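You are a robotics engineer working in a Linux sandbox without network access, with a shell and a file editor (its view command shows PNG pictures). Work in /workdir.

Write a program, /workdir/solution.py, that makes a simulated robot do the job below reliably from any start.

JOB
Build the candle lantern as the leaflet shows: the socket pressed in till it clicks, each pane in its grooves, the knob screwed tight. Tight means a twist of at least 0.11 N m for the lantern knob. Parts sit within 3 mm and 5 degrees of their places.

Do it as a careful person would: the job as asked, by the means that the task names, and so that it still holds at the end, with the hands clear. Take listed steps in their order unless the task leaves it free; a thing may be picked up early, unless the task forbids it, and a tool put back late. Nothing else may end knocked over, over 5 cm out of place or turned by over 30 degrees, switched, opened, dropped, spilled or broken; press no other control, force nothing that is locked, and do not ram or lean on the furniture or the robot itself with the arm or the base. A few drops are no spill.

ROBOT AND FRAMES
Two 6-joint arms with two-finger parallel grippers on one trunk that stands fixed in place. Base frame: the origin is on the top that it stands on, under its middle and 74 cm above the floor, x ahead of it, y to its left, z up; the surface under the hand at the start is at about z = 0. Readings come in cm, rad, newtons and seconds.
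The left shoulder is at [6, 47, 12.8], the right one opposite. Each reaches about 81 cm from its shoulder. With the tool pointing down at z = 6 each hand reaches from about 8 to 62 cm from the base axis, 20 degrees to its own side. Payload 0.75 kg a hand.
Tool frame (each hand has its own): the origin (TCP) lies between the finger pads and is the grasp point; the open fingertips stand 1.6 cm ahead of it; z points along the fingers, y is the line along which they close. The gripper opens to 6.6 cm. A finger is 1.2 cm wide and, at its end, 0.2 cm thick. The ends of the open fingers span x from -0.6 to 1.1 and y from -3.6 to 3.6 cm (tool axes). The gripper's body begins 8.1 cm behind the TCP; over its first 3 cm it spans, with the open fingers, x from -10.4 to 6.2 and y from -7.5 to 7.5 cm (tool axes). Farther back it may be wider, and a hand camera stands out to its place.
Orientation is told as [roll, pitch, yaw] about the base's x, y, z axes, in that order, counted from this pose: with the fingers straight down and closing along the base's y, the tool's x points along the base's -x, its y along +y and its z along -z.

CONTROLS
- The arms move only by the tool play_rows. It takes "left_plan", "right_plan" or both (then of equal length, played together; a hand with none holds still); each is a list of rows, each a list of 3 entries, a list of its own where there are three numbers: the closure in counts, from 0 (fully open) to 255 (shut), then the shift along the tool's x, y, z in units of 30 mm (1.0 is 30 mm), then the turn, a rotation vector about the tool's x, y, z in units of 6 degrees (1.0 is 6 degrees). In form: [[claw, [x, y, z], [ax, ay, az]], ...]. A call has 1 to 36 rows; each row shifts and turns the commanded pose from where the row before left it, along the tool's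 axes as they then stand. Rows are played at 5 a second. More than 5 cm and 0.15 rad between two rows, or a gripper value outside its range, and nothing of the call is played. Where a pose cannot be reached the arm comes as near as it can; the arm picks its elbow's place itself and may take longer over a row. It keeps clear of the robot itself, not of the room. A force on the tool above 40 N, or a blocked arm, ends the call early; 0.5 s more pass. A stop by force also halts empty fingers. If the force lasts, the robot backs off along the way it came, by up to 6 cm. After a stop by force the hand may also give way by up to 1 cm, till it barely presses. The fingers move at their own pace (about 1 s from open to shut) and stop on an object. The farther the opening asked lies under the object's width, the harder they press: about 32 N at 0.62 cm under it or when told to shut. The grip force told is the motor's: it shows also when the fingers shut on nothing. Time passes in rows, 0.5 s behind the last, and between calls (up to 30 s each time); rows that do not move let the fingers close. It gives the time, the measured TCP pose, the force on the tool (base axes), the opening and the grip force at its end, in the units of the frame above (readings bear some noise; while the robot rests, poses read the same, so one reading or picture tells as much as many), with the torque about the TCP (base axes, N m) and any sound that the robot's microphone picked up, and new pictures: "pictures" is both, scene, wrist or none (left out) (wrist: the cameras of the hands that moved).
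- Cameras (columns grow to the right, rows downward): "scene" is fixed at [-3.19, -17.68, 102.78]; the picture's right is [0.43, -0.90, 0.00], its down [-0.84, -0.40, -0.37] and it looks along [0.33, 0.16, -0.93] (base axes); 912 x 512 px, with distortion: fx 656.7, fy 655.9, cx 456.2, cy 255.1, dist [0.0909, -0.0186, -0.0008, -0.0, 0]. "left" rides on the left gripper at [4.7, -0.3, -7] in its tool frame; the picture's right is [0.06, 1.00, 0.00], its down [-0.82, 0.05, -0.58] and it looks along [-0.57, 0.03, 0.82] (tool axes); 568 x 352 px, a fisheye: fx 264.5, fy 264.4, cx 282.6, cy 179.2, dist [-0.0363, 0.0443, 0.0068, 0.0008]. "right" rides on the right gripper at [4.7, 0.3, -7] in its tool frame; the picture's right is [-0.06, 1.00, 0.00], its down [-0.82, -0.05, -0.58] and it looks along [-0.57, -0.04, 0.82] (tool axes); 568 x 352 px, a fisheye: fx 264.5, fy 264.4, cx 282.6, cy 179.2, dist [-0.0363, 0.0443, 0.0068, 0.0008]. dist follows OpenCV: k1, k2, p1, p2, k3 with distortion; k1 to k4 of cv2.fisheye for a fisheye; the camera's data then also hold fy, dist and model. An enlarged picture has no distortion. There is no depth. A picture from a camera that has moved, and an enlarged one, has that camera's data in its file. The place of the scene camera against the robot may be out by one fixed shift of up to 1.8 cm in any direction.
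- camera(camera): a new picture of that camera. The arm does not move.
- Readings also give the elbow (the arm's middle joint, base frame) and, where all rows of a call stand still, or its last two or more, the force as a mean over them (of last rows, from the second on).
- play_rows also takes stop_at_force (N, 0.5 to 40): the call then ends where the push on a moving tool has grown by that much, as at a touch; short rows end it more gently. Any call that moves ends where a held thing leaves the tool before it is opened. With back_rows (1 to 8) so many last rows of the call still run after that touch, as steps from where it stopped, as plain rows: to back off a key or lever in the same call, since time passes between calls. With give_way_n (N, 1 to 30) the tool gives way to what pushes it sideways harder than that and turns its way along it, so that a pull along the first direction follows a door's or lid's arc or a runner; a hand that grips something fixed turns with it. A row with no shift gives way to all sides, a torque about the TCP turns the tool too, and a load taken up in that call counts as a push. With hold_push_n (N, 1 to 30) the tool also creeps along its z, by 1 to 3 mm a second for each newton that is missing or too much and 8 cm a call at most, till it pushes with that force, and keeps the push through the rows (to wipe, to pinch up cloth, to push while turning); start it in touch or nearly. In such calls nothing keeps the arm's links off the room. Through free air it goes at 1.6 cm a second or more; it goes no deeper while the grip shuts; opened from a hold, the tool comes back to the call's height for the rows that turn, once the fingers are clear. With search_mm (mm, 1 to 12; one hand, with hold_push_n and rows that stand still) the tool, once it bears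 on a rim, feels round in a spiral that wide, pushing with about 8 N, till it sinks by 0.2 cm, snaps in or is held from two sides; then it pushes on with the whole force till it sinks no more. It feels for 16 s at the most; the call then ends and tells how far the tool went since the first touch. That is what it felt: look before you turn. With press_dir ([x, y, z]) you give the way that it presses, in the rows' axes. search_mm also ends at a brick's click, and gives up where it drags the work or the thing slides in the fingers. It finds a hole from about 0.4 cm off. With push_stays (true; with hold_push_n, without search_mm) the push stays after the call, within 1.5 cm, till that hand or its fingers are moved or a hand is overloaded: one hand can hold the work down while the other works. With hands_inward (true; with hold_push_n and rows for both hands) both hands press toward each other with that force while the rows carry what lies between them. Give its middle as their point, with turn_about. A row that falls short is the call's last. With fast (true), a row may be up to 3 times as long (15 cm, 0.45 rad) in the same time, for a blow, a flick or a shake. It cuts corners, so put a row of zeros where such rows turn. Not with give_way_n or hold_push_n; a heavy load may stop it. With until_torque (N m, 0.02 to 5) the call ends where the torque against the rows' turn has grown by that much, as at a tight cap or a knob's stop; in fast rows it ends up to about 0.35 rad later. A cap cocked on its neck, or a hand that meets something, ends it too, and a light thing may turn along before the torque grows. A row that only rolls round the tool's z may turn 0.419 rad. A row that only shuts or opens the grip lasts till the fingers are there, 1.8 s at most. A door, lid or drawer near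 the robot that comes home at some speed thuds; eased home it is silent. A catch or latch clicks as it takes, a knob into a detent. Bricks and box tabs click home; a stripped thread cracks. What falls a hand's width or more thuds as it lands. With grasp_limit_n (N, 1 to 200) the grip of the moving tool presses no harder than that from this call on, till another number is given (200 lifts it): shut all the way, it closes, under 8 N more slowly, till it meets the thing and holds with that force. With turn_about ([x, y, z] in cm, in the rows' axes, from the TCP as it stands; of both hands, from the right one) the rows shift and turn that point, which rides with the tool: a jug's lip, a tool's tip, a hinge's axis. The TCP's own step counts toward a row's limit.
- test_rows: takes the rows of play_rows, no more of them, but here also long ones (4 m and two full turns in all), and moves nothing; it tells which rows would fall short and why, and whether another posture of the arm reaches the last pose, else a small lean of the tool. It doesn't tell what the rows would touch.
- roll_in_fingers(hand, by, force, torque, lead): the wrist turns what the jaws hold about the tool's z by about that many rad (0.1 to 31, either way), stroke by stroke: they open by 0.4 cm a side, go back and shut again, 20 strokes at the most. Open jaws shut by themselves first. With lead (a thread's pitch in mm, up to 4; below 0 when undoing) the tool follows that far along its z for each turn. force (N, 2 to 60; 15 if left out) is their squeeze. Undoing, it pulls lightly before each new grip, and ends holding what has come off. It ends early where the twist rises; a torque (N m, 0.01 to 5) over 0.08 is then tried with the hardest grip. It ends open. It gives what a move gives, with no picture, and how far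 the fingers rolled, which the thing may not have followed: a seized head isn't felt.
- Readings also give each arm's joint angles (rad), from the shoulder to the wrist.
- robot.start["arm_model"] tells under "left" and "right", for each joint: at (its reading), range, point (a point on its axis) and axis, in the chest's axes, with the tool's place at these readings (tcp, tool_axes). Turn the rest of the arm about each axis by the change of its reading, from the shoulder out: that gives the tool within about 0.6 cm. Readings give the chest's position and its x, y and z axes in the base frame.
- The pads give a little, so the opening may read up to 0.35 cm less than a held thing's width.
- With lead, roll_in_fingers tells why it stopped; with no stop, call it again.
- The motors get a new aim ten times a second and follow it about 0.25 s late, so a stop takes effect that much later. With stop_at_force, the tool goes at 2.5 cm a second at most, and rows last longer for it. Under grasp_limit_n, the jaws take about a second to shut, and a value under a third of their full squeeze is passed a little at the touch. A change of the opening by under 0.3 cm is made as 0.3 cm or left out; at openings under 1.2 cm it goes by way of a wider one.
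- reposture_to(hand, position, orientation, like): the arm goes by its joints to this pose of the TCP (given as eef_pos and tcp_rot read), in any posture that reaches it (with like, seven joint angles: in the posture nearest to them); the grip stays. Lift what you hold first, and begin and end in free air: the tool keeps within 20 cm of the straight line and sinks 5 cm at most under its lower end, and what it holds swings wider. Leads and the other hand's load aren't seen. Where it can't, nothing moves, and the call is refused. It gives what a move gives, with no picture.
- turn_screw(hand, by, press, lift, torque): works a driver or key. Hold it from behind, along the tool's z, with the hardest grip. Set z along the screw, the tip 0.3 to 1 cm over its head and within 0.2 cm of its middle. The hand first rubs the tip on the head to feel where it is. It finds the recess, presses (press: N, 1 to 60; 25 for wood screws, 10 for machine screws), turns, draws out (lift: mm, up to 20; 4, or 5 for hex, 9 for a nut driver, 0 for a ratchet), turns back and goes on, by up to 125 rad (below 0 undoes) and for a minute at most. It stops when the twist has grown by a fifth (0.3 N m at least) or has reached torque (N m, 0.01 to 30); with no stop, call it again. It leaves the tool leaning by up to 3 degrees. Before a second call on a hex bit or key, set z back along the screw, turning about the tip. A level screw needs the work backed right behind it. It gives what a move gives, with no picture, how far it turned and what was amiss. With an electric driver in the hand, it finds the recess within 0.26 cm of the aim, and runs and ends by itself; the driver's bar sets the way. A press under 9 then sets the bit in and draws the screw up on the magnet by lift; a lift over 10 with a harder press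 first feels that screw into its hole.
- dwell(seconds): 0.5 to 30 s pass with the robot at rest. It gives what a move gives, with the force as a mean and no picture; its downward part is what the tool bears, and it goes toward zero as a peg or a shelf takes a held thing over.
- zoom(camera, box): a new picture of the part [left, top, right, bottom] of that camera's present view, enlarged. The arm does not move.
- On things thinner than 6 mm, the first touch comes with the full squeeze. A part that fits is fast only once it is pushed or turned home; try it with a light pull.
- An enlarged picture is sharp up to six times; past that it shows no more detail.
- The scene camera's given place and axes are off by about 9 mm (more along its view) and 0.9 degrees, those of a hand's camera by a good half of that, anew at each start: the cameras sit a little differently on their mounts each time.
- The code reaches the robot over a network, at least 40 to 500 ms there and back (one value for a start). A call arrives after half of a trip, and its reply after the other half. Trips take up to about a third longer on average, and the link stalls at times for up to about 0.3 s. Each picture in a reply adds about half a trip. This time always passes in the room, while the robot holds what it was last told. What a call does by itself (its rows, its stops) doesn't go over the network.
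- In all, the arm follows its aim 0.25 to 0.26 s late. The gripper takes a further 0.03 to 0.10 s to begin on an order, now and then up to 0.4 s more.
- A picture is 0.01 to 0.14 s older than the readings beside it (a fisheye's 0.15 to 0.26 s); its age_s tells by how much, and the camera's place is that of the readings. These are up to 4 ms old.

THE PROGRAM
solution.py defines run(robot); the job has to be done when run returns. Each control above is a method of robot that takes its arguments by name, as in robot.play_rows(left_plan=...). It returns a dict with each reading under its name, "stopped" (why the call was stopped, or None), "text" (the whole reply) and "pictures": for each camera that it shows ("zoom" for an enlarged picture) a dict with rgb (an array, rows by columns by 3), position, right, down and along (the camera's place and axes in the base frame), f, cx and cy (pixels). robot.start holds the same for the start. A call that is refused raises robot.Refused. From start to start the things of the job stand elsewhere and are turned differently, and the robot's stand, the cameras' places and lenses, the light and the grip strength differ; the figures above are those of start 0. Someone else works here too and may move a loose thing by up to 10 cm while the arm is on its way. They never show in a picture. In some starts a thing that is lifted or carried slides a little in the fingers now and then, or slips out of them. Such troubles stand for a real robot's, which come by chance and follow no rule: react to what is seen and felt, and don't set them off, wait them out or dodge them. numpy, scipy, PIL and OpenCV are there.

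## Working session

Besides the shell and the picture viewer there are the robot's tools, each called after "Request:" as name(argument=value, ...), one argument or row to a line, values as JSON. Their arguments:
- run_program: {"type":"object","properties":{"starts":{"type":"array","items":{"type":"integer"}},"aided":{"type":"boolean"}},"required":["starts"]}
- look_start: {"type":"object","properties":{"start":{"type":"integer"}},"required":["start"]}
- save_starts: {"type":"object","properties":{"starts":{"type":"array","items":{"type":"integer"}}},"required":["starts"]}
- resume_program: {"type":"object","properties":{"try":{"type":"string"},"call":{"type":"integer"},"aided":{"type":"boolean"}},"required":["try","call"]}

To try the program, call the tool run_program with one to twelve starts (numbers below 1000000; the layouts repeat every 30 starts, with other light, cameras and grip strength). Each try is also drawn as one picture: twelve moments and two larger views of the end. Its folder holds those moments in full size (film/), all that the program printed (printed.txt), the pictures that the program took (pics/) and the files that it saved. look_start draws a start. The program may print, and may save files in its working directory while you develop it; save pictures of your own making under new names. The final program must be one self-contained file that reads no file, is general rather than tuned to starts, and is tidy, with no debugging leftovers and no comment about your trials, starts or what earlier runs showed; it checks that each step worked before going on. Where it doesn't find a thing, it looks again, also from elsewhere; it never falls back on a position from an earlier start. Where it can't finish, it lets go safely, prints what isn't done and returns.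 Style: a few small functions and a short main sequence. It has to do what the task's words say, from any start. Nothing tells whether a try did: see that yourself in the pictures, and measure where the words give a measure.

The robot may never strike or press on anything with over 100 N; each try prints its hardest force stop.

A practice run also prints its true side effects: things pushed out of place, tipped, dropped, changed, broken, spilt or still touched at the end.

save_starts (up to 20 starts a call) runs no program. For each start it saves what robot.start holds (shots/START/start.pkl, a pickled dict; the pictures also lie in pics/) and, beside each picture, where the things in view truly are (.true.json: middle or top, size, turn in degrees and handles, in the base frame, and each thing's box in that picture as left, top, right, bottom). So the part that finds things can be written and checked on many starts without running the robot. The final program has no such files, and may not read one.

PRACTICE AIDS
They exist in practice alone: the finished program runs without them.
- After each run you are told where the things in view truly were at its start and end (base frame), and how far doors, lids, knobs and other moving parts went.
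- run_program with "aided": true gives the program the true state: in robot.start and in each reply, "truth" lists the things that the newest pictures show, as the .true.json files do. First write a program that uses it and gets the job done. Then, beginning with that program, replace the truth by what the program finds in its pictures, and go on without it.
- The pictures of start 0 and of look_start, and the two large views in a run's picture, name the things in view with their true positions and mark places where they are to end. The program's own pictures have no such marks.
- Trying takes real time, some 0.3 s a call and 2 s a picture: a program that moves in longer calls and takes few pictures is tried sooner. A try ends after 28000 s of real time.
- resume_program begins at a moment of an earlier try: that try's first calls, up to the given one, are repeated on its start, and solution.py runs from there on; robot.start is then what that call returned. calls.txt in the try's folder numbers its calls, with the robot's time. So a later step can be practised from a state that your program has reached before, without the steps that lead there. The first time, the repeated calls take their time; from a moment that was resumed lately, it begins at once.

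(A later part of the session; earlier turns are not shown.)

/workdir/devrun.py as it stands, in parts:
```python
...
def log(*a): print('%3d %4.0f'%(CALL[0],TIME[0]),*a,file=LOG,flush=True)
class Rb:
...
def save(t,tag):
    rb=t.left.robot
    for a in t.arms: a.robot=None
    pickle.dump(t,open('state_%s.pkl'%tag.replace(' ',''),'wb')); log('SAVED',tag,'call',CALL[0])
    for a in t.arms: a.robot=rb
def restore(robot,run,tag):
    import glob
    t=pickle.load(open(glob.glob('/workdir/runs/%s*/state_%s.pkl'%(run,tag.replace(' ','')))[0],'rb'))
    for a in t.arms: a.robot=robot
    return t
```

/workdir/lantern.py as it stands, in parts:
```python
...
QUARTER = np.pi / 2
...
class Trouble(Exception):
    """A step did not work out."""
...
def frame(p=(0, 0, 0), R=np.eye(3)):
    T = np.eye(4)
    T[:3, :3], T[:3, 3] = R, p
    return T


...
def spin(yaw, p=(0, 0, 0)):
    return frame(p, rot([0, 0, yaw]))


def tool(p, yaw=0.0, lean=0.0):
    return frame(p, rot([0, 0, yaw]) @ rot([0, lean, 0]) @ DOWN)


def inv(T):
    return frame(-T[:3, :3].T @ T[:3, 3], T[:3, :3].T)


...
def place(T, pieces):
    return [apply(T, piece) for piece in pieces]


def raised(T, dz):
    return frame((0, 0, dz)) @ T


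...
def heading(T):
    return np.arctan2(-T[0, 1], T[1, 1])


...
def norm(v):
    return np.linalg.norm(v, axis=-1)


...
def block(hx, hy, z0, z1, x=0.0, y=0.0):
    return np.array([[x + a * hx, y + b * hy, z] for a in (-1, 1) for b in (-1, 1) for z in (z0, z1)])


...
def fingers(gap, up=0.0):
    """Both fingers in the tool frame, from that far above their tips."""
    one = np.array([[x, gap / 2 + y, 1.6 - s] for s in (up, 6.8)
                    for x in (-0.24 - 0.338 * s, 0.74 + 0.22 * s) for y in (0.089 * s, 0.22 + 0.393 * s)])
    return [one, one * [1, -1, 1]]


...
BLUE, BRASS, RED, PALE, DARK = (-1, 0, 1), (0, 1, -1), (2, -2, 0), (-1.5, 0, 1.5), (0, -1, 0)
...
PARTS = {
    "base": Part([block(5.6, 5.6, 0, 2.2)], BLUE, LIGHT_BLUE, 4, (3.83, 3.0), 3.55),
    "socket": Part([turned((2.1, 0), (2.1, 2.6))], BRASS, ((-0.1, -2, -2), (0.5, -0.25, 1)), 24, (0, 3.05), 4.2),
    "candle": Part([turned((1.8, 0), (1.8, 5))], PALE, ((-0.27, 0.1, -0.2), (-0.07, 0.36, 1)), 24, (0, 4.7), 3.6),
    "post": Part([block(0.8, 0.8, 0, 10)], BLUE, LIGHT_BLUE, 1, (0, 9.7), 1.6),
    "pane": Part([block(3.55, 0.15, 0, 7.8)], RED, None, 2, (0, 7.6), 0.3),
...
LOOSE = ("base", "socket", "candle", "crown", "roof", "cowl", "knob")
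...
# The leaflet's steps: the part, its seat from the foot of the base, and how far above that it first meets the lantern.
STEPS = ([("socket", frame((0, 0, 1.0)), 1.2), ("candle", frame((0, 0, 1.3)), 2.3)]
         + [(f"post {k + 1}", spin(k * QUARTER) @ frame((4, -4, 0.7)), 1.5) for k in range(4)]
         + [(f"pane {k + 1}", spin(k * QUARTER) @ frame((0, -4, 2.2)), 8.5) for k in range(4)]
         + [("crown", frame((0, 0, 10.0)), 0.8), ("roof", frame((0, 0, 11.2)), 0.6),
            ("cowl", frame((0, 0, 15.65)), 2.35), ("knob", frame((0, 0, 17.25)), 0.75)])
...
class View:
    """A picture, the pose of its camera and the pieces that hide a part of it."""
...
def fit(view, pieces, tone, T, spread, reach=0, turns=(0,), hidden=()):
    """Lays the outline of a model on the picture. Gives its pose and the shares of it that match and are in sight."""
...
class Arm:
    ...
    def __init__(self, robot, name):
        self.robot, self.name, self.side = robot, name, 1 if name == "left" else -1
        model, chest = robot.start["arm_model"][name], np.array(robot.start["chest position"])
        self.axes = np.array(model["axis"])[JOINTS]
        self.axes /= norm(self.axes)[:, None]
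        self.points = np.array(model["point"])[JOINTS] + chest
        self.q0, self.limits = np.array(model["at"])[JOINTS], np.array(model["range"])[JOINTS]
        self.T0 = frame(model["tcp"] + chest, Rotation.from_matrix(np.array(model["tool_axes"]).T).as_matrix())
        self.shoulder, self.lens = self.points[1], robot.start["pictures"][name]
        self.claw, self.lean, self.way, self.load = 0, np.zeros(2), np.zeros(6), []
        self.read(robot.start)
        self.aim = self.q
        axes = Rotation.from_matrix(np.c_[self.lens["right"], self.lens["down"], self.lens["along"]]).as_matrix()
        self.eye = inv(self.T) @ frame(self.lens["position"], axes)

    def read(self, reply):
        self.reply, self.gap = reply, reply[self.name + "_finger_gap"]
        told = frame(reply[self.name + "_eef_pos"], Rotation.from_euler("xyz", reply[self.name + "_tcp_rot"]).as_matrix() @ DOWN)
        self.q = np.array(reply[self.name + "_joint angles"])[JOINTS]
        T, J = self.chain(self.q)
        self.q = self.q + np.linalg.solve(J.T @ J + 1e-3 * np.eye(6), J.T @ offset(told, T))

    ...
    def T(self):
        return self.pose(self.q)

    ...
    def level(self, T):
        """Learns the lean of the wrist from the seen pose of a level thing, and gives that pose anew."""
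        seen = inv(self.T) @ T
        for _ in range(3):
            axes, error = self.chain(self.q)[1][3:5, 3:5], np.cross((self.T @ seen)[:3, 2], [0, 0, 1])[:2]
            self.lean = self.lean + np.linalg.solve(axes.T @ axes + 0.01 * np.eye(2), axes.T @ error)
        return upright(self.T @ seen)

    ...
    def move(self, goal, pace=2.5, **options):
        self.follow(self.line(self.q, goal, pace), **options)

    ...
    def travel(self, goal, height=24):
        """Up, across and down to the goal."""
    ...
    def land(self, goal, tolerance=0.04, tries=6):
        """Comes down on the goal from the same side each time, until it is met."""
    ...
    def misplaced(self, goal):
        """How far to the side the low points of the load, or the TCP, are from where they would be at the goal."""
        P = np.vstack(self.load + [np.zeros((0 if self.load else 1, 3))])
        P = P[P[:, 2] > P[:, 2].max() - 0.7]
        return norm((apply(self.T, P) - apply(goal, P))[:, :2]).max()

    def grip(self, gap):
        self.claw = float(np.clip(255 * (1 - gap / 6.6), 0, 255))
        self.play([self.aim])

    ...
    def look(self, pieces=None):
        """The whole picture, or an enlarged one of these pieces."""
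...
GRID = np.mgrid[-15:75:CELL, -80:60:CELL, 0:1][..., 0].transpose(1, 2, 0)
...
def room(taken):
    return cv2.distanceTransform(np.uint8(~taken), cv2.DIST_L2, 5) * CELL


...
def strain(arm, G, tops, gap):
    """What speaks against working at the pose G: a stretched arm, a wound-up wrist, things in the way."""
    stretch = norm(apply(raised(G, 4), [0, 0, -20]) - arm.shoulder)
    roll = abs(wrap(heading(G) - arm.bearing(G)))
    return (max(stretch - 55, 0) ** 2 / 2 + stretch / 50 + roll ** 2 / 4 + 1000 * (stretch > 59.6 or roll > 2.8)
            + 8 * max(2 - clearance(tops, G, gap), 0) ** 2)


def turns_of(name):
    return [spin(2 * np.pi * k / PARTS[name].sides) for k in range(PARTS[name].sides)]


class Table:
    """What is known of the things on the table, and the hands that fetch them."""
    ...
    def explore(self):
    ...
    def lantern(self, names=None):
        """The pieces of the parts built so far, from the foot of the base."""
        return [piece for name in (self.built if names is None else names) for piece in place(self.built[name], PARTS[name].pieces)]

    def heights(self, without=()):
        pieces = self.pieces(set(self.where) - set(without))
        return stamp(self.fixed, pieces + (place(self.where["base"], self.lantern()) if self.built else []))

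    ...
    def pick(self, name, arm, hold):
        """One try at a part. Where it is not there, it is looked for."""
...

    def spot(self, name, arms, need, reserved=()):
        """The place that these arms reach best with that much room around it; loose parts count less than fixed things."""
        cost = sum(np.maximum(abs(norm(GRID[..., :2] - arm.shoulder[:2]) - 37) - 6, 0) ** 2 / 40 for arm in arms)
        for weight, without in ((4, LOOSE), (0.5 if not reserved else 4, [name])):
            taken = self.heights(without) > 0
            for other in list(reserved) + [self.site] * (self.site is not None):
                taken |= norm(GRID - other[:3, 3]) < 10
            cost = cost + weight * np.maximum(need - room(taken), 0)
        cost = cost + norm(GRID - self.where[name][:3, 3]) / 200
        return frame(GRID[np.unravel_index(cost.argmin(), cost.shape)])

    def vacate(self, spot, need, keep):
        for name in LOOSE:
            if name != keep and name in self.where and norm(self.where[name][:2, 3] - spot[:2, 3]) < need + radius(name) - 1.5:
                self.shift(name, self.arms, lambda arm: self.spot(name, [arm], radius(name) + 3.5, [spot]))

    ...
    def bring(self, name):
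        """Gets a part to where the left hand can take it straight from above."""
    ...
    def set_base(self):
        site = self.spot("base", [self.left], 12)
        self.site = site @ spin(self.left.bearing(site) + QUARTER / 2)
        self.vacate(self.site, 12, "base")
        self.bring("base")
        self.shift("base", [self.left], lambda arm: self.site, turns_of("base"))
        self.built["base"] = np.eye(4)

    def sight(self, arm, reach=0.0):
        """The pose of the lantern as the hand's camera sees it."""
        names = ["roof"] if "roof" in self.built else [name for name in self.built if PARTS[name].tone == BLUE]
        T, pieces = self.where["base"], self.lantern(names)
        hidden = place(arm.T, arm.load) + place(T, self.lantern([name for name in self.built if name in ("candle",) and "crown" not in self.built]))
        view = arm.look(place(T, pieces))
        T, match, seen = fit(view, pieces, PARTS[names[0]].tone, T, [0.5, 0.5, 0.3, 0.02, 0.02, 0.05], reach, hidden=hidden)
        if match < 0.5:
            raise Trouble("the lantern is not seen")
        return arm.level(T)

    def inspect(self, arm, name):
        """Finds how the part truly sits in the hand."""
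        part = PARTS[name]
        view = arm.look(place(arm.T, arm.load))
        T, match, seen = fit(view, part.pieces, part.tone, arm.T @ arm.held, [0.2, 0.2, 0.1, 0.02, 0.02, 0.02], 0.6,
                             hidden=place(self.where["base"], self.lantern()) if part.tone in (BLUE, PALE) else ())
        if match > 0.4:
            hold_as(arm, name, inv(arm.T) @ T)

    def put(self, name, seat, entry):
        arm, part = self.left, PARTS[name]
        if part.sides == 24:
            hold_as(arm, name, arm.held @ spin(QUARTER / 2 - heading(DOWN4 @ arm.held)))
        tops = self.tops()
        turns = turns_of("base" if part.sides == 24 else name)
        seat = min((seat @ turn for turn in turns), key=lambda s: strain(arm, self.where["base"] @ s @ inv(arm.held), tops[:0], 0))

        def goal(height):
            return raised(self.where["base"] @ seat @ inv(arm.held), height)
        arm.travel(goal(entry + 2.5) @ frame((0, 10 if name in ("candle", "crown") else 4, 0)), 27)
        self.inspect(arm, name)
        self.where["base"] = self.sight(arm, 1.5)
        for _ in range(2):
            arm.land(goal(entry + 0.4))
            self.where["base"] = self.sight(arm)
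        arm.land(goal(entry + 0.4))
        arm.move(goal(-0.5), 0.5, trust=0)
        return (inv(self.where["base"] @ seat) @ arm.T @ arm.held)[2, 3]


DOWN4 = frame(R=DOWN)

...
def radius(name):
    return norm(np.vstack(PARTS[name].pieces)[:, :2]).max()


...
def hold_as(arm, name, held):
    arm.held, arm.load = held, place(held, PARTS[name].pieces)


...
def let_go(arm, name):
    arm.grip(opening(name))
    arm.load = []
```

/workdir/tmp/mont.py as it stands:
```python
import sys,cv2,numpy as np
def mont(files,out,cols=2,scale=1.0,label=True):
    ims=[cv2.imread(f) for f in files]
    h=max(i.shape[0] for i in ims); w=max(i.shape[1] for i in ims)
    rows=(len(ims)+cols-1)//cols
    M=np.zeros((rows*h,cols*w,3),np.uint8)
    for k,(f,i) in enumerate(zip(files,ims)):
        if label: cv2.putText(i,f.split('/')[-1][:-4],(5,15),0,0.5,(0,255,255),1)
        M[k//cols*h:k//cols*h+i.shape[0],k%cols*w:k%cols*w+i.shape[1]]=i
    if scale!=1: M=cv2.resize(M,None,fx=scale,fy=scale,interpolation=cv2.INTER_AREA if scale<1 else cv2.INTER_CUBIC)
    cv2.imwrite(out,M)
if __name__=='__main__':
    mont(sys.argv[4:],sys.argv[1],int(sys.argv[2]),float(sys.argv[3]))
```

```bash
cd /workdir && cat runs/018_start30/log.txt | cut -c1-200; python tmp/mont.py tmp/a.png 2 0.8 runs/018_start30/before.png runs/018_start30/after.png; ls tmp/*.png pics | head -40
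```

```text
  2  215  grip left 0.0 13.0 [16.58  5.25  5.72]
  3  217  land left n 1 miss 0.081 dz 0.12
  5  221 TEXT play_rows left joints allow a turn about the tool's z of: [2.967, -2.967]
  5  221 4 z [-0.1   0.   -0.27] [0.1, -2.3, 5.7]
  6  223 TEXT play_rows left joints allow a turn about the tool's z of: [2.967, -2.967] | heard: snap
  6  223 8 z [-0.1   0.02 -0.13] [-0.5, 1.7, 7.0]
  7  224 TEXT play_rows left joints allow a turn about the tool's z of: [2.967, -2.967]
  7  224 12 z [-0.12  0.01 -0.08] [-1.4, 4.5, 16.4]
  8  226 TEXT play_rows left joints allow a turn about the tool's z of: [2.967, -2.967]
  8  226 16 z [-0.14  0.02 -0.08] [-1.7, 4.1, 19.0]
  9  228 TEXT play_rows left joints allow a turn about the tool's z of: [2.967, -2.967]
  9  228 22 z [-0.19  0.03 -0.08] [-3.1, 7.0, 23.3]
 10  230 TEXT play_rows left joints allow a turn about the tool's z of: [2.967, -2.967]
 10  230 30 z [-0.3   0.01 -0.07] [-3.8, 8.5, 33.2]
 13  237 fit#1 sight  p [17.47  5.79 -0.01] d [-0.01  0.38  0.01] [ 0.24 -0.11  4.04] match 0.97 seen 0.68 f 295
 13  237  lean left [ 1.15 -2.04]
tmp/a.png
tmp/b.png
tmp/m0.png
tmp/m1.png
tmp/m2.png
tmp/m3.png
tmp/m4.png
tmp/rect01.png
tmp/rect02.png
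tmp/rect07.png
tmp/rect10.png
tmp/rect15.png
tmp/rect20.png

pics:
```

View /workdir/tmp/a.png

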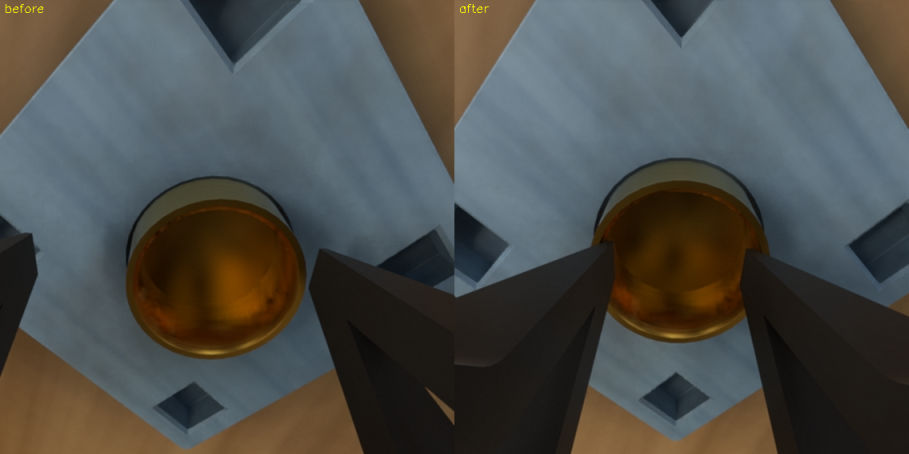

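```bash
cd /workdir
python - <<'E'
s=open('lantern.py').read()
s=s.replace('frame((0, 0, 1.0)), 1.2), ("candle", frame((0, 0, 1.3)), 2.3)','frame((0, 0, 1.1)), 1.1), ("candle", frame((0, 0, 1.4)), 2.3)').replace('(4, -4, 0.7)), 1.5)','(4, -4, 1.0)), 1.2)').replace('2.2)), 8.5)','2.2)), 8.8)').replace('10.0)), 0.8)','10.0)), 1.0)')
s=s.replace('10 if name in ("candle", "crown") else 4, 0','-10 if name in ("candle", "crown") else -4, 0')
open('lantern.py','w').write(s)
E
cat > solution.py <<'E'
import sys; sys.path.insert(0,'/workdir')
from devrun import *
from lantern import *
def run(robot):
    robot=Rb(robot); t=restore(robot,'017','end'); L,R=t.arms
    for name,seat,entry in STEPS[:6]: t.built[name]=seat
    def shot(n,P):
        v=L.look(P); cv2.imwrite(n,v.picture['rgb'][...,::-1]); pickle.dump(v,open(n[:-3]+'pkl','wb'))
    name,seat,entry=STEPS[6]
    while not t.pick(name,L,t.bring(name)): pass
    del t.where[name]; log('held',L.held[:3,3])
    shot('a.png',place(L.T,L.load))
    L.travel(tool((30,0,21),0)); shot('b.png',place(L.T,L.load))
    seat=min((seat@turn for turn in turns_of(name)),key=lambda s: strain(L,t.where['base']@s@inv(L.held),np.zeros((0,3)),0))
    goal=lambda h: raised(t.where['base']@seat@inv(L.held),h)
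    L.travel(goal(entry+2.5)@frame((0,-3,0))); t.where['base']=t.sight(L,1.5); shot('c.png',place(L.T,L.load))
    for k in range(2):
        L.land(goal(entry+.4)); t.where['base']=t.sight(L)
    shot('d.png',place(L.T,L.load)); shot('e.png',place(L.T@L.held,[block(.5,.5,0,.5,x=3.5),block(.5,.5,0,.5,x=3.5)] if (L.held[0,0]>0) else [block(.5,.5,0,.5,x=-3.5)]))
    save(t,'hover')
E
```

```text
(no output)
```

Request:
resume_program(
  try="017_start30",
  call=239,
)

```text
start 30: the program ran to its end; ended at 571 s after 23 calls; force stops 0; side effects: lantern pane is still touched; picture: runs/019_start30/film.png
truly, at the start (base frame, cm): lantern base middle [18.2, 2.6, 1.1], turned 154.0 degrees; votive candle middle [35.5, 5.1, 2.9], turned -1.0 degrees; grooved post middle [25.5, 33.9, 5.5], turned 90.0 degrees; amber pane middle [38.5, 33.8, 4.4], turned 0.0 degrees; grooved post middle [25.5, 29.3, 5.5], turned 90.0 degrees; amber pane middle [38.5, 29.4, 4.4], turned 0.0 degrees; grooved post middle [25.5, 24.7, 5.5], turned 90.0 degrees; amber pane middle [38.5, 24.8, 4.4], turned 0.0 degrees; grooved post middle [25.5, 20.1, 5.5], turned 90.0 degrees; amber pane middle [38.5, 20.0, 4.4], turned 0.0 degrees; crown frame middle [23.9, -26.3, 0.9], turned 60.0 degrees; lantern roof middle [24.3, -43.8, 3.4], turned -69.0 degrees; copper cowl middle [43.4, -26.4, 0.8], turned -65.0 degrees; candle socket middle [30.5, -2.5, 1.3], turned 53.0 degrees; lantern knob middle [37.2, -7.0, 1.2], turned 24.0 degrees; lantern leaflet middle [62.1, 1.4, 13.3], turned -89.0 degrees
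truly, at the end (base frame, cm): lantern base middle [17.1, 4.6, 1.1], turned 151.0 degrees; votive candle middle [17.1, 4.6, 4.4], turned -14.0 degrees; grooved post middle [22.5, 6.2, 6.0], turned 151.0 degrees; amber pane middle [20.6, 2.6, 15.5], turned -118.0 degrees; grooved post middle [15.5, 10.0, 6.0], turned -119.0 degrees; amber pane middle [38.5, 29.4, 4.4], turned 0.0 degrees; grooved post middle [11.7, 3.0, 6.0], turned -29.0 degrees; amber pane middle [38.5, 24.8, 4.4], turned 0.0 degrees; grooved post middle [18.7, -0.8, 6.0], turned 61.0 degrees; amber pane middle [38.5, 20.0, 4.4], turned 0.0 degrees; crown frame middle [23.9, -26.3, 0.9], turned 60.0 degrees; lantern roof middle [24.3, -43.8, 3.4], turned -69.0 degrees; copper cowl middle [43.4, -26.4, 0.8], turned -65.0 degrees; candle socket middle [17.1, 4.6, 2.4], turned 56.0 degrees; lantern knob middle [37.2, -7.0, 1.2], turned 24.0 degrees; lantern leaflet middle [62.1, 1.4, 13.3], turned -89.0 degrees
```

```bash
cd /workdir && cat runs/019_start30/log.txt | cut -c1-200; cd runs/019_start30; python ../../tmp/mont.py ../../tmp/a.png 4 0.7 ov/001.jpg a.png b.png c.png d.png e.png ov/002.jpg ov/004.jpg
```

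```text
  3  534 fit#1 measure pane 1 p [38.68 33.68  0.27] d [-0.21 -0.24 -0.23] [-1.64 -0.37  0.28] match 0.75 seen 1.00 f 602
  6  541  land left n 2 miss 0.096 dz -0.13
  7  543  push left miss [ 0.04 -0.04 -0.03] F [0.6, 0.1, 2.3]
  8  544  grip left 0.22 25.1 [39.   33.92  7.81]
  9  546 held [0.3  0.   7.54]
 14  560 fit#2 sight  p [17.61  5.1  -0.02] d [-0.15  0.06 -0.33] [ 0.31 -0.05 -0.03] match 0.76 seen 0.92 f 568
 14  560  lean left [ 1.09 -1.89]
 18  567  land left n 3 miss 0.056 dz -0.17
 19  567 fit#3 sight  p [17.59  4.99 -0.02] d [-0.01  0.    0.  ] [ 0.19  0.04 -0.12] match 0.92 seen 0.79 f 490
 19  567  lean left [ 1.11 -2.09]
 20  570  land left n 1 miss 0.030 dz 0.07
 21  570 fit#4 sight  p [17.63  4.92 -0.02] d [ 0.03 -0.01  0.01] [ 0.03 -0.05 -0.06] match 0.82 seen 0.79 f 496
 21  570  lean left [ 1.16 -2.1 ]
 23  570 SAVED hover call 23
```

View /workdir/tmp/a.png

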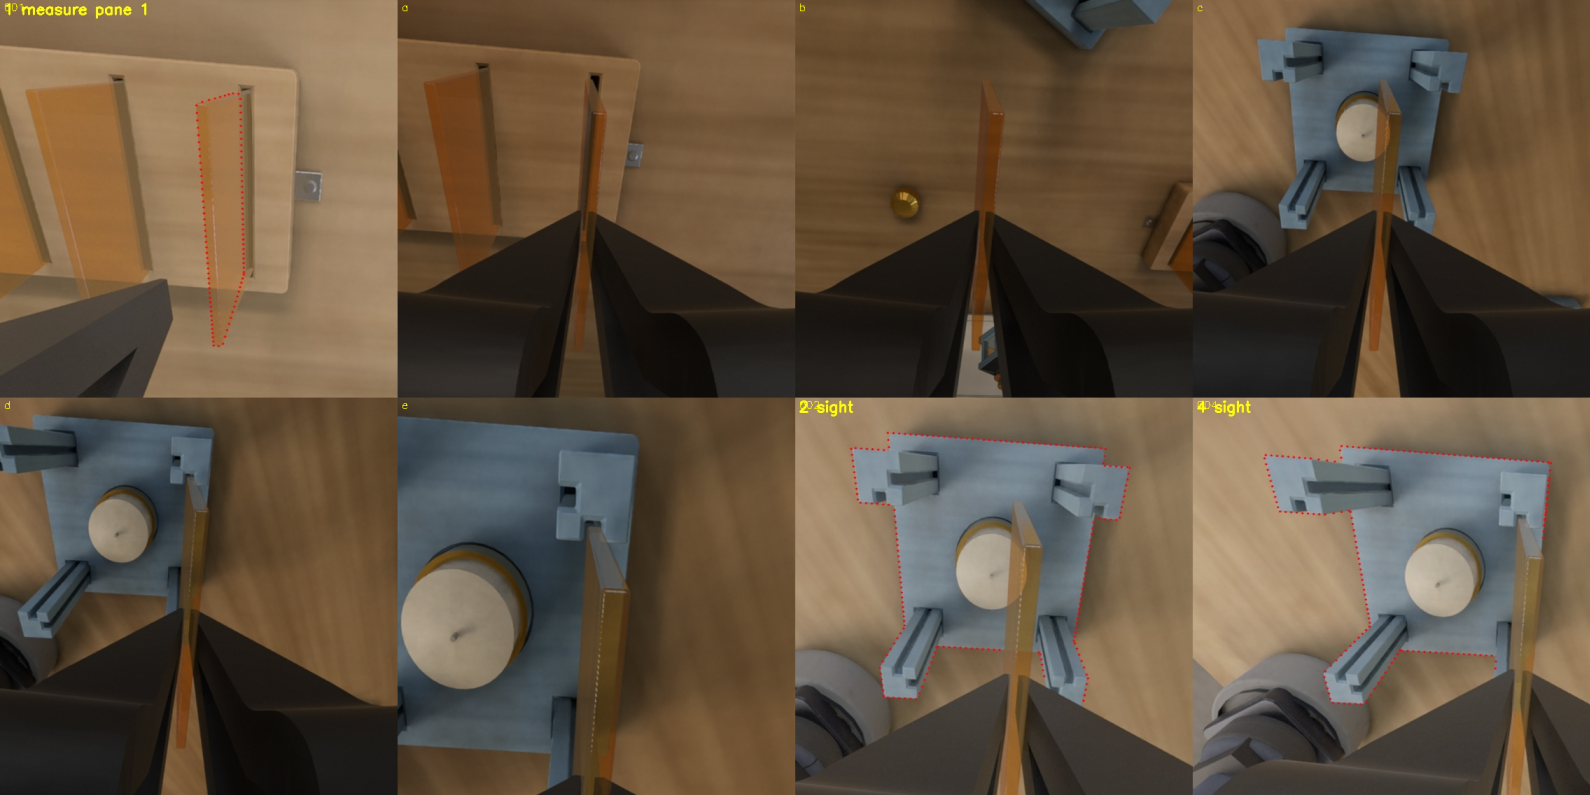

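```bash
cd /workdir && head -2 runs/019_start30/calls.txt; tail -1 runs/019_start30/calls.txt; python - <<'E'
s=open('lantern.py').read()
old=s[s.index('    def sight(self, arm'):s.index('DOWN4 = frame')]
new='''    def sight(self, arm, reach=0.0):
        """The pose of the lantern as the hand's camera sees it."""
        names = ["roof"] if "roof" in self.built else [name for name in self.built if PARTS[name].tone == BLUE]
        T, pieces = self.where["base"], self.lantern(names)
        view = arm.look(place(T, self.lantern(names[-1:] if "crown" in self.built else ["base"] if len(self.built) < 7 else names)))
        tilt = 0.02 if reach else 0.003
        T, match, seen = fit(view, pieces, PARTS[names[0]].tone, T, [0.5, 0.5, 0.3, tilt, tilt, 0.05], reach,
                             hidden=place(arm.T, arm.load))
        if match < 0.5:
            raise Trouble("the lantern is not seen")
        return arm.level(T)

    def inspect(self, arm, name):
        """Finds how the part truly sits in the hand."""
        view = arm.look(place(arm.T, arm.load))
        view = View(view.picture, arm.eye, fingers(arm.gap))
        behind = place(inv(arm.T) @ self.where["base"], self.lantern()) if PARTS[name].tone in (BLUE, PALE) else ()
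        T, match, seen = fit(view, arm.load, PARTS[name].tone, np.eye(4), [0.2, 0.04, 0.1, 0.01, 0.02, 0.01], hidden=behind)
        if match > 0.4:
            hold_as(arm, name, T @ arm.held)

    def put(self, name, seat, entry):
        arm, part = self.left, PARTS[name]
        if part.sides == 24:
            hold_as(arm, name, arm.held @ spin(QUARTER / 2 - heading(DOWN4 @ arm.held)))
        turns = turns_of("base" if part.sides == 24 else name)
        seat = min((seat @ turn for turn in turns), key=lambda s: strain(arm, self.where["base"] @ s @ inv(arm.held), np.zeros((0, 3)), 0))

        def goal(height, aside=0.0):
            return raised(self.where["base"] @ seat @ inv(arm.held), height) @ frame((0, aside, 0))
        middle = np.sign((inv(goal(0)) @ self.where["base"])[1, 3])
        arm.travel(goal(entry + 2, {"candle": 10, "crown": 14, "roof": 14}.get(name, -4) * middle), 27)
        self.inspect(arm, name)
        self.where["base"] = self.sight(arm, 1.5)
        if name in ("crown", "roof"):
            arm.move(goal(entry + 1, 4 * middle))
            self.where["base"] = self.sight(arm)
            arm.land(goal(entry + 0.4))
        else:
            for _ in range(4):
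                arm.land(goal(entry + 0.4))
                self.where["base"] = self.sight(arm)
                if arm.misplaced(goal(entry + 0.4)) < 0.05:
                    break
        arm.move(goal(entry - 0.6), 0.4, trust=0)
        if entry > 3 and (inv(goal(entry)) @ arm.T)[2, 3] > 0.2:
            arm.move(goal(0.5), 0.8, trust=0)
        arm.move(goal(-0.4), 0.5, trust=0)
        return (inv(self.where["base"] @ seat) @ arm.T @ arm.held)[2, 3]


'''
s=s.replace(old,new)
open('lantern.py','w').write(s)
E
cat > solution.py <<'E'
import sys; sys.path.insert(0,'/workdir')
from devrun import *
from lantern import *
def run(robot):
    robot=Rb(robot); t=restore(robot,'017','end'); L,R=t.arms
    for name,seat,entry in STEPS[:6]: t.built[name]=seat
    for name,seat,entry in STEPS[6:12]:
        save(t,name)
        while not t.pick(name,L,t.bring(name)): pass
        del t.where[name]
        d=t.put(name,seat,entry); log('PUT',name,'depth %.2f'%d)
        if d>1.5: return
        let_go(L,name); L.move(raised(L.T,4)); t.built[name]=seat
        t.sight(L)
    save(t,'end')
E
```

```text
1 8.0 s play_rows
2 9.0 s play_rows
262 571.1 s zoom
```

Request:
resume_program(
  try="017_start30",
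  call=239,
)

```text
start 30: the program crashed; ended at 869 s after 165 calls; force stops 0; side effects: none; picture: runs/020_start30/film.png
truly, at the start (base frame, cm): lantern base middle [18.2, 2.6, 1.1], turned 154.0 degrees; votive candle middle [35.5, 5.1, 2.9], turned -1.0 degrees; grooved post middle [25.5, 33.9, 5.5], turned 90.0 degrees; amber pane middle [38.5, 33.8, 4.4], turned 0.0 degrees; grooved post middle [25.5, 29.3, 5.5], turned 90.0 degrees; amber pane middle [38.5, 29.4, 4.4], turned 0.0 degrees; grooved post middle [25.5, 24.7, 5.5], turned 90.0 degrees; amber pane middle [38.5, 24.8, 4.4], turned 0.0 degrees; grooved post middle [25.5, 20.1, 5.5], turned 90.0 degrees; amber pane middle [38.5, 20.0, 4.4], turned 0.0 degrees; crown frame middle [23.9, -26.3, 0.9], turned 60.0 degrees; lantern roof middle [24.3, -43.8, 3.4], turned -69.0 degrees; copper cowl middle [43.4, -26.4, 0.8], turned -65.0 degrees; candle socket middle [30.5, -2.5, 1.3], turned 53.0 degrees; lantern knob middle [37.2, -7.0, 1.2], turned 24.0 degrees; lantern leaflet middle [62.1, 1.4, 13.3], turned -89.0 degrees
truly, at the end (base frame, cm): lantern base middle [17.1, 4.6, 1.1], turned 151.0 degrees; votive candle middle [17.1, 4.6, 4.4], turned -14.0 degrees; grooved post middle [22.6, 6.2, 6.0], turned 151.0 degrees; amber pane middle [20.6, 2.7, 6.1], turned -119.0 degrees; grooved post middle [15.5, 10.0, 6.0], turned -119.0 degrees; amber pane middle [19.1, 8.1, 6.1], turned -29.0 degrees; grooved post middle [11.7, 3.0, 6.0], turned -29.0 degrees; amber pane middle [13.6, 6.5, 6.1], turned -119.0 degrees; grooved post middle [18.7, -0.8, 6.0], turned 60.0 degrees; amber pane middle [15.1, 1.1, 6.1], turned -29.0 degrees; crown frame middle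 [8.8, -13.9, 0.9], turned 102.0 degrees; lantern roof middle [24.3, -43.8, 3.4], turned -69.0 degrees; copper cowl middle [43.4, -26.4, 0.8], turned -65.0 degrees; candle socket middle [17.1, 4.6, 2.4], turned 56.0 degrees; lantern knob middle [37.2, -7.0, 1.2], turned 24.0 degrees; pouring pan middle [26.5, 59.0, 1.1], turned -90.0 degrees
Traceback (most recent call last):
  File "solution.py", line 9, in run
    while not t.pick(name,L,t.bring(name)): pass
                            ~~~~~~~^^^^^^
  File "/workdir/lantern.py", line 681, in bring
    raise Trouble(f"the {name} could not be brought over")
lantern.Trouble: the crown could not be brought over
```

```bash
cd /workdir && grep -v -e ' lean ' runs/020_start30/log.txt | cut -c1-170 | grep -v -e 'grip' | awk '1' | sed -n '1,200p' | cut -c1-140
```

```text
  0    0 SAVED pane 1 call 0
  3  534 fit#1 measure pane 1 p [38.69 33.67  0.29] d [-0.21 -0.24 -0.21] [-1.62 -0.43  0.3 ] match 0.71 seen 1.00 f 603
  6  541  land left n 2 miss 0.075 dz -0.04
  7  543  push left miss [ 0.03  0.05 -0.02] F [1.1, 0.2, 1.5]
 11  553 fit#2 inspect pane 1 p [-0.09  0.01 -0.05] d [-0.09  0.01 -0.05] [-0.12  0.29 -0.25] match 0.96 seen 0.61 f 429
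 12  553 fit#3 sight  p [17.54  5.08 -0.06] d [-0.22  0.04 -0.38] [ 0.41 -0.14 -0.1 ] match 0.77 seen 1.00 f 431
 15  561  land left n 3 miss 0.051 dz 0.08
 16  561 fit#4 sight  p [17.57  4.96  0.01] d [0.08 0.02 0.08] [ 0.01 -0.01  0.04] match 0.86 seen 0.79 f 492
 17  563  push left miss [-0.09 -0.03 -0.01] F [0.0, -2.1, 2.0]
 18  566  push left miss [-0.07  0.05  0.13] F [0.3, -1.4, 0.6]
 19  568  push left miss [ 0.01 -0.07  0.26] F [-0.1, -0.7, 8.6]
 19  568 PUT pane 1 depth -0.14
 22  572 fit#5 sight  p [17.53  4.98 -0.1 ] d [-0.04  0.02 -0.11] [ 0.11  0.05 -0.02] match 0.85 seen 0.87 f 311
 22  572 SAVED pane 2 call 22
 25  582 fit#6 measure pane 2 p [38.6  29.61  0.46] d [-0.27  0.29 -0.04] [-1.26  0.52  0.14] match 0.84 seen 1.00 f 601
 28  588  land left n 2 miss 0.010 dz -0.00
 29  590  push left miss [0.02 0.05 0.01] F [-0.2, 0.0, 1.6]
 33  598 fit#7 inspect pane 2 p [-0.2  -0.    0.09] d [-0.2  -0.    0.09] [-0.18  0.36 -0.2 ] match 0.92 seen 0.62 f 434
 34  598 fit#8 sight  p [17.64  4.98  0.04] d [0.07 0.02 0.03] [-0.19  0.33 -0.04] match 0.87 seen 0.99 f 436
 39  610  land left n 5 miss 0.062 dz 0.13
 40  610 fit#9 sight  p [17.77  5.07 -0.03] d [ 0.02  0.02 -0.03] [ 0.09 -0.01  0.01] match 0.80 seen 0.79 f 502
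 43  618  land left n 3 miss 0.044 dz -0.05
 44  618 fit#10 sight  p [17.76  5.05 -0.03] d [-0.02  0.02 -0.01] [ 0.    0.   -0.11] match 0.80 seen 0.80 f 496
 50  631  land left n 6 miss 0.059 dz -0.10
 51  631 fit#11 sight  p [17.76  5.03  0.  ] d [-0.   -0.02  0.03] [-0.11  0.06  0.04] match 0.82 seen 0.79 f 495
 52  633  push left miss [-0.04  0.05  0.11] F [1.0, -5.0, 0.9]
 53  637  push left miss [ 0.08 -0.02  0.  ] F [0.0, -1.3, 2.2]
 54  638  push left miss [ 0.02 -0.1   0.27] F [0.2, -0.5, 12.6]
 54  638 PUT pane 2 depth -0.13
 57  642 fit#12 sight  p [17.78  5.06 -0.07] d [ 0.   -0.01 -0.07] [0.04 0.04 0.06] match 0.90 seen 0.88 f 332
 57  642 SAVED pane 3 call 57
 60  650 fit#13 measure pane 3 p [38.74 25.12  0.34] d [-0.1   0.4  -0.16] [-0.89  0.32 -0.03] match 0.62 seen 1.00 f 597
 64  658  land left n 3 miss 0.095 dz -0.02
 65  660  push left miss [0.02 0.05 0.07] F [0.4, -0.1, 1.6]
 70  672 fit#14 inspect pane 3 p [-0.11  0.01 -0.01] d [-0.11  0.01 -0.01] [-0.11  0.38 -0.31] match 0.94 seen 0.62 f 431
 71  672 fit#15 sight  p [17.86  4.96  0.09] d [ 0.08 -0.11  0.09] [-0.21 -0.25  0.02] match 0.81 seen 0.86 f 428
 73  678  land left n 2 miss 0.043 dz -0.03
 74  678 fit#16 sight  p [17.65  5.01  0.01] d [-0.12 -0.03 -0.03] [-0.03  0.11 -0.03] match 0.83 seen 0.88 f 472
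 78  687  land left n 4 miss 0.058 dz -0.10
 79  687 fit#17 sight  p [17.71  5.01  0.02] d [ 0.02 -0.01  0.01] [-0.01 -0.    0.01] match 0.84 seen 0.89 f 470
 84  699  land left n 5 miss 0.046 dz 0.02
 85  699 fit#18 sight  p [17.71  5.05 -0.01] d [ 0.01  0.04 -0.03] [ 0.04 -0.   -0.01] match 0.83 seen 0.89 f 476
 86  701  push left miss [ 0.02  0.05 -0.12] F [0.7, -1.7, 1.8]
 87  704  push left miss [-0.   -0.01  0.01] F [1.2, -0.6, 1.2]
 88  706  push left miss [-0.07 -0.11  0.31] F [0.2, -0.3, 10.7]
 88  706 PUT pane 3 depth -0.10
 91  710 fit#19 sight  p [17.67  5.02 -0.02] d [-0.04 -0.02 -0.01] [-0.04 -0.08 -0.12] match 0.82 seen 0.83 f 314
 91  710 SAVED pane 4 call 91
 95  720 fit#20 measure pane 4 p [38.85 20.04  0.29] d [ 0.03 -0.08 -0.21] [-1.46 -0.32  0.25] match 0.66 seen 1.00 f 596
 98  727  land left n 2 miss 0.093 dz -0.06
 99  729  push left miss [-0.02  0.02  0.02] F [0.1, -0.7, 2.3]
103  738 fit#21 inspect pane 4 p [-0.1   0.    0.01] d [-0.1   0.    0.01] [-0.14 -0.1  -0.21] match 0.81 seen 0.63 f 432
104  738 fit#22 sight  p [17.77  5.08 -0.01] d [0.06 0.05 0.01] [ 0.1   0.08 -0.07] match 0.78 seen 0.87 f 421
110  752  land left n 6 miss 0.057 dz -0.08
111  752 fit#23 sight  p [17.79  5.06 -0.  ] d [-0.    0.01  0.01] [0.02 0.01 0.11] match 0.80 seen 0.89 f 473
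115  761  land left n 4 miss 0.058 dz 0.04
116  761 fit#24 sight  p [17.8   5.05  0.03] d [ 0.01 -0.01  0.03] [ 0.04 -0.1   0.  ] match 0.80 seen 0.89 f 479
118  766  land left n 2 miss 0.041 dz -0.05
119  766 fit#25 sight  p [17.76  5.04  0.  ] d [-0.01  0.   -0.02] [-0.    0.03 -0.05] match 0.80 seen 0.88 f 475
120  769  push left miss [-0.01  0.02  0.01] F [0.9, -6.5, 0.9]
121  772  push left miss [0.11 0.02 0.07] F [0.0, -1.7, 1.5]
122  773  push left miss [ 0.02 -0.07  0.22] F [1.3, -2.8, 11.0]
122  773 PUT pane 4 depth -0.18
125  777 fit#26 sight  p [17.74  5.02 -0.03] d [-0.02 -0.02 -0.04] [-0.17  0.17 -0.01] match 0.86 seen 0.80 f 315
125  777 SAVED crown call 125
130  795 fit#27 measure crown p [ 24.46 -26.08  -0.11] d [ 0.21  0.48 -0.11] [ 0.   -0.58 -0.07] match 0.89 seen 0.92 f 528
132  799  land right n 1 miss 0.056 dz 0.36
133  801  push right miss [ 0.05  0.09 -0.15] F [0.6, 1.0, 2.2]
134  802  push right miss [0.13 0.27 0.06] F [-0.1, 0.7, -2.4]
138  813  push right miss [-0.1   0.06  0.57] F [0.1, -5.9, 21.1]
143  822 fit#28 measure crown p [  9.01 -13.5   -0.14] d [ 0.11 -0.08 -0.14] [ 0.13  0.3  -0.12] match 0.87 seen 0.93 f 523
145  826  land right n 1 miss 0.093 dz 0.07
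146  828  push right miss [ 0.2   0.08 -0.01] F [0.0, 0.8, 1.8]
150  838  push right miss [-0.01  0.01  0.15] F [-1.6, -1.0, 3.3]
155  847 fit#29 measure crown p [  9.16 -13.44  -0.13] d [ 0.18  0.07 -0.13] [-0.21 -0.05 -0.26] match 0.88 seen 0.93 f 521
158  854  land right n 2 miss 0.082 dz -0.02
159  855  push right miss [-0.06 -0.13 -0.  ] F [-0.3, 0.3, 2.3]
163  866  push right miss [-0.05  0.13  0.17] F [0.4, -1.0, 10.0]
```

```bash
cd /workdir
python - <<'E'
s=open('lantern.py').read()
old=s[s.index('    def spot(self'):s.index('    def vacate(self')]
new='''    def spot(self, name, arms, need, reserved=(), loose=0.5):
        """The place that these arms reach best with that much room around it; loose parts count by the weight given."""
        cost = norm(GRID - self.where[name][:3, 3]) / 200
        for arm in arms:
            reach = norm(GRID[..., :2] - arm.shoulder[:2])
            cost = cost + np.maximum(abs(reach - 37) - 6, 0) ** 2 / 60 + 5 * np.maximum(reach - 54, 0)
        for weight, without in ((4, LOOSE), (loose, [name])):
            taken = self.heights(without) > 0
            for other in list(reserved) + [self.site] * (self.site is not None):
                taken |= norm(GRID - other[:3, 3]) < 8
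            cost = cost + weight * np.maximum(need - room(taken), 0)
        return frame(GRID[np.unravel_index(cost.argmin(), cost.shape)])

'''
s=s.replace(old,new).replace("radius(name) + 3.5, [spot]))","radius(name) + 3.5, [spot], 4))")
s=s.replace('site = self.spot("base", [self.left], 12)','site = self.spot("base", [self.left], 11.5, [self.spot("crown", self.arms, 11, loose=0)])')
open('lantern.py','w').write(s)
E
cat > solution.py <<'E'
import sys; sys.path.insert(0,'/workdir')
from devrun import *
from lantern import *
def run(robot):
    robot=Rb(robot); t=restore(robot,'020','crown'); L,R=t.arms
    for name,seat,entry in STEPS[10:13]:
        save(t,name)
        while not t.pick(name,L,t.bring(name)): pass
        del t.where[name]
        d=t.put(name,seat,entry); log('PUT',name,'depth %.2f'%d)
        if d>1.5: return
        let_go(L,name); L.move(raised(L.T,4)); t.built[name]=seat
        t.sight(L)
    save(t,'knob')
E
```

```text
(no output)
```

Request:
resume_program(
  try="020_start30",
  call=364,
)

```text
start 30: the program crashed; ended at 1008 s after 94 calls; force stops 0; side effects: none; picture: runs/021_start30/film.png
truly, at the start (base frame, cm): lantern base middle [18.2, 2.6, 1.1], turned 154.0 degrees; votive candle middle [35.5, 5.1, 2.9], turned -1.0 degrees; grooved post middle [25.5, 33.9, 5.5], turned 90.0 degrees; amber pane middle [38.5, 33.8, 4.4], turned 0.0 degrees; grooved post middle [25.5, 29.3, 5.5], turned 90.0 degrees; amber pane middle [38.5, 29.4, 4.4], turned 0.0 degrees; grooved post middle [25.5, 24.7, 5.5], turned 90.0 degrees; amber pane middle [38.5, 24.8, 4.4], turned 0.0 degrees; grooved post middle [25.5, 20.1, 5.5], turned 90.0 degrees; amber pane middle [38.5, 20.0, 4.4], turned 0.0 degrees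; crown frame middle [23.9, -26.3, 0.9], turned 60.0 degrees; lantern roof middle [24.3, -43.8, 3.4], turned -69.0 degrees; copper cowl middle [43.4, -26.4, 0.8], turned -65.0 degrees; candle socket middle [30.5, -2.5, 1.3], turned 53.0 degrees; lantern knob middle [37.2, -7.0, 1.2], turned 24.0 degrees; lantern leaflet middle [62.1, 1.4, 13.3], turned -89.0 degrees
truly, at the end (base frame, cm): lantern base middle [17.1, 4.6, 1.1], turned 151.0 degrees; votive candle middle [17.2, 4.6, 4.4], turned -14.0 degrees; grooved post middle [22.6, 6.1, 6.0], turned 151.0 degrees; amber pane middle [20.6, 2.6, 6.1], turned -119.0 degrees; grooved post middle [15.5, 10.0, 6.0], turned -119.0 degrees; amber pane middle [19.1, 8.0, 6.1], turned -29.0 degrees; grooved post middle [11.7, 3.0, 6.0], turned -29.0 degrees; amber pane middle [13.6, 6.6, 6.1], turned -119.0 degrees; grooved post middle [18.7, -0.9, 6.0], turned 59.0 degrees; amber pane middle [15.1, 1.2, 6.1], turned -29.0 degrees; crown frame middle [23.9, -26.3, 0.9], turned 60.0 degrees; lantern roof middle [24.3, -43.8, 3.4], turned -69.0 degrees; copper cowl middle [43.4, -26.4, 0.8], turned -65.0 degrees; candle socket middle [17.1, 4.6, 2.4], turned 56.0 degrees; lantern knob middle [37.2, -7.0, 1.2], turned 24.0 degrees; pouring pan middle [26.5, 59.0, 1.1], turned -90.0 degrees
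Traceback (most recent call last):
  File "solution.py", line 8, in run
    while not t.pick(name,L,t.bring(name)): pass
                            ~~~~~~~^^^^^^
  File "/workdir/lantern.py", line 681, in bring
    self.vacate(dock, radius(name) + 3, name)
    ~~~~~~~~~~~^^^^^^^^^^^^^^^^^^^^^^^^^^^^^^
  File "/workdir/lantern.py", line 650, in vacate
    self.shift(name, self.arms, lambda arm: self.spot(name, [arm], radius(name) + 3.5, [spot], 4))
    ~~~~~~~~~~^^^^^^^^^^^^^^^^^^^^^^^^^^^^^^^^^^^^^^^^^^^^^^^^^^^^^^^^^^^^^^^^^^^^^^^^^^^^^^^^^^^^
  File "/workdir/lantern.py", line 671, in shift
    raise Trouble(f"the {name} could not be moved")
lantern.Trouble: the base could not be moved
```

```bash
cd /workdir && python - <<'E'
s=open('lantern.py').read()
s=s.replace("if name != keep and name in self.where and norm","if name != keep and name not in self.built and norm")
s=s.replace('''        self.reply, self.gap = reply, reply[self.name + "_finger_gap"]
''','''        self.reply, self.gap = reply, reply[self.name + "_finger_gap"]
        self.heard += str(reply.get("heard", ""))
''').replace("self.claw, self.lean, self.way, self.load = 0, np.zeros(2), np.zeros(6), []","self.claw, self.lean, self.way, self.load, self.heard = 0, np.zeros(2), np.zeros(6), [], \"\"")
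s=s.replace('''

DOWN4 = frame''','''
    def press_socket(self):
        """Presses on the socket's floor with the shut fingers, harder each time, till it clicks."""
        arm = self.left
        floor = tool(self.where["base"][:3, 3] + (0, 0, 3), heading(arm.T)) @ frame((-0.25, 0, 0))
        arm.grip(0)
        arm.land(raised(floor, 2.8), 0.1)
        for depth in (0.6, 1.1, 1.6, 2.1):
            if "snap" not in arm.heard:
                arm.move(raised(floor, -depth), 0.6, trust=0)
        arm.move(raised(floor, 5))
        if "snap" not in arm.heard:
            raise Trouble("the socket did not click")


DOWN4 = frame''')
open('lantern.py','w').write(s)
E
cat > solution.py <<'E'
import sys; sys.path.insert(0,'/workdir')
from devrun import *
from lantern import *
def run(robot):
    robot=Rb(robot); t=Table(robot); L,R=t.arms
    t.explore(); t.set_base(); log('site',t.site[:2,3])
    for name,seat,entry in STEPS[:13]:
        save(t,name)
        while not t.pick(name,L,t.bring(name)): pass
        del t.where[name]
        d=t.put(name,seat,entry); log('PUT',name,'depth %.2f'%d)
        if d>1.5: return
        let_go(L,name); L.move(raised(L.T,4)); t.built[name]=seat
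        t.where['base']=t.sight(L)
        if name=='socket': t.press_socket()
    save(t,'knob')
E
```

```text
(no output)
```

Request:
run_program(
  starts=[34],
)

```text
start 34: the program crashed; ended at 909 s after 445 calls; force stops 0; side effects: none; picture: runs/022_start34/film.png
truly, at the start (base frame, cm): lantern base middle [22.2, -14.4, 1.1], turned 99.0 degrees; votive candle middle [34.4, -3.2, 2.9], turned 43.0 degrees; grooved post middle [20.5, 18.9, 5.5], turned 90.0 degrees; amber pane middle [33.5, 18.8, 4.4], turned 0.0 degrees; grooved post middle [20.5, 14.3, 5.5], turned 90.0 degrees; amber pane middle [33.5, 14.4, 4.4], turned 0.0 degrees; grooved post middle [20.5, 9.7, 5.5], turned 90.0 degrees; amber pane middle [33.5, 9.8, 4.4], turned 0.0 degrees; grooved post middle [20.5, 5.1, 5.5], turned 90.0 degrees; amber pane middle [33.5, 5.0, 4.4], turned 0.0 degrees; crown frame middle [-0.7, -27.3, 0.9], turned 57.0 degrees; lantern roof middle [27.7, -54.4, 3.4], turned -14.0 degrees; copper cowl middle [39.5, -21.3, 0.8], turned -54.0 degrees; candle socket middle [41.7, 8.0, 1.3], turned -90.0 degrees; lantern knob middle [34.2, -34.0, 1.2], turned 46.0 degrees; lantern leaflet middle [56.2, -18.9, 13.3], turned -85.0 degrees
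truly, at the end (base frame, cm): lantern base middle [7.6, 15.2, 1.1], turned 50.0 degrees; votive candle middle [7.7, 15.3, 4.3], turned -10.0 degrees; grooved post middle [8.1, 9.6, 6.0], turned 49.0 degrees; amber pane middle [5.1, 12.2, 6.1], turned -40.0 degrees; grooved post middle [13.3, 15.7, 6.0], turned 140.0 degrees; amber pane middle [10.8, 12.7, 6.1], turned -130.0 degrees; grooved post middle [7.1, 20.9, 6.0], turned -130.0 degrees; amber pane middle [10.2, 18.3, 6.1], turned -40.0 degrees; grooved post middle [2.0, 14.7, 6.0], turned -39.0 degrees; amber pane middle [4.6, 17.8, 6.1], turned -130.0 degrees; crown frame middle [-7.3, 13.7, 0.9], turned 26.0 degrees; lantern roof middle [27.7, -54.4, 3.4], turned -14.0 degrees; copper cowl middle [39.5, -21.3, 0.8], turned -54.0 degrees; candle socket middle [7.6, 15.2, 2.3], turned 3.0 degrees; lantern knob middle [34.2, -34.0, 1.2], turned 46.0 degrees; pouring pan middle [21.5, 44.0, 1.1], turned -90.0 degrees
Traceback (most recent call last):
  File "solution.py", line 14, in run
    t.where['base']=t.sight(L)
                    ~~~~~~~^^^
  File "/workdir/lantern.py", line 703, in sight
    raise Trouble("the lantern is not seen")
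lantern.Trouble: the lantern is not seen
```

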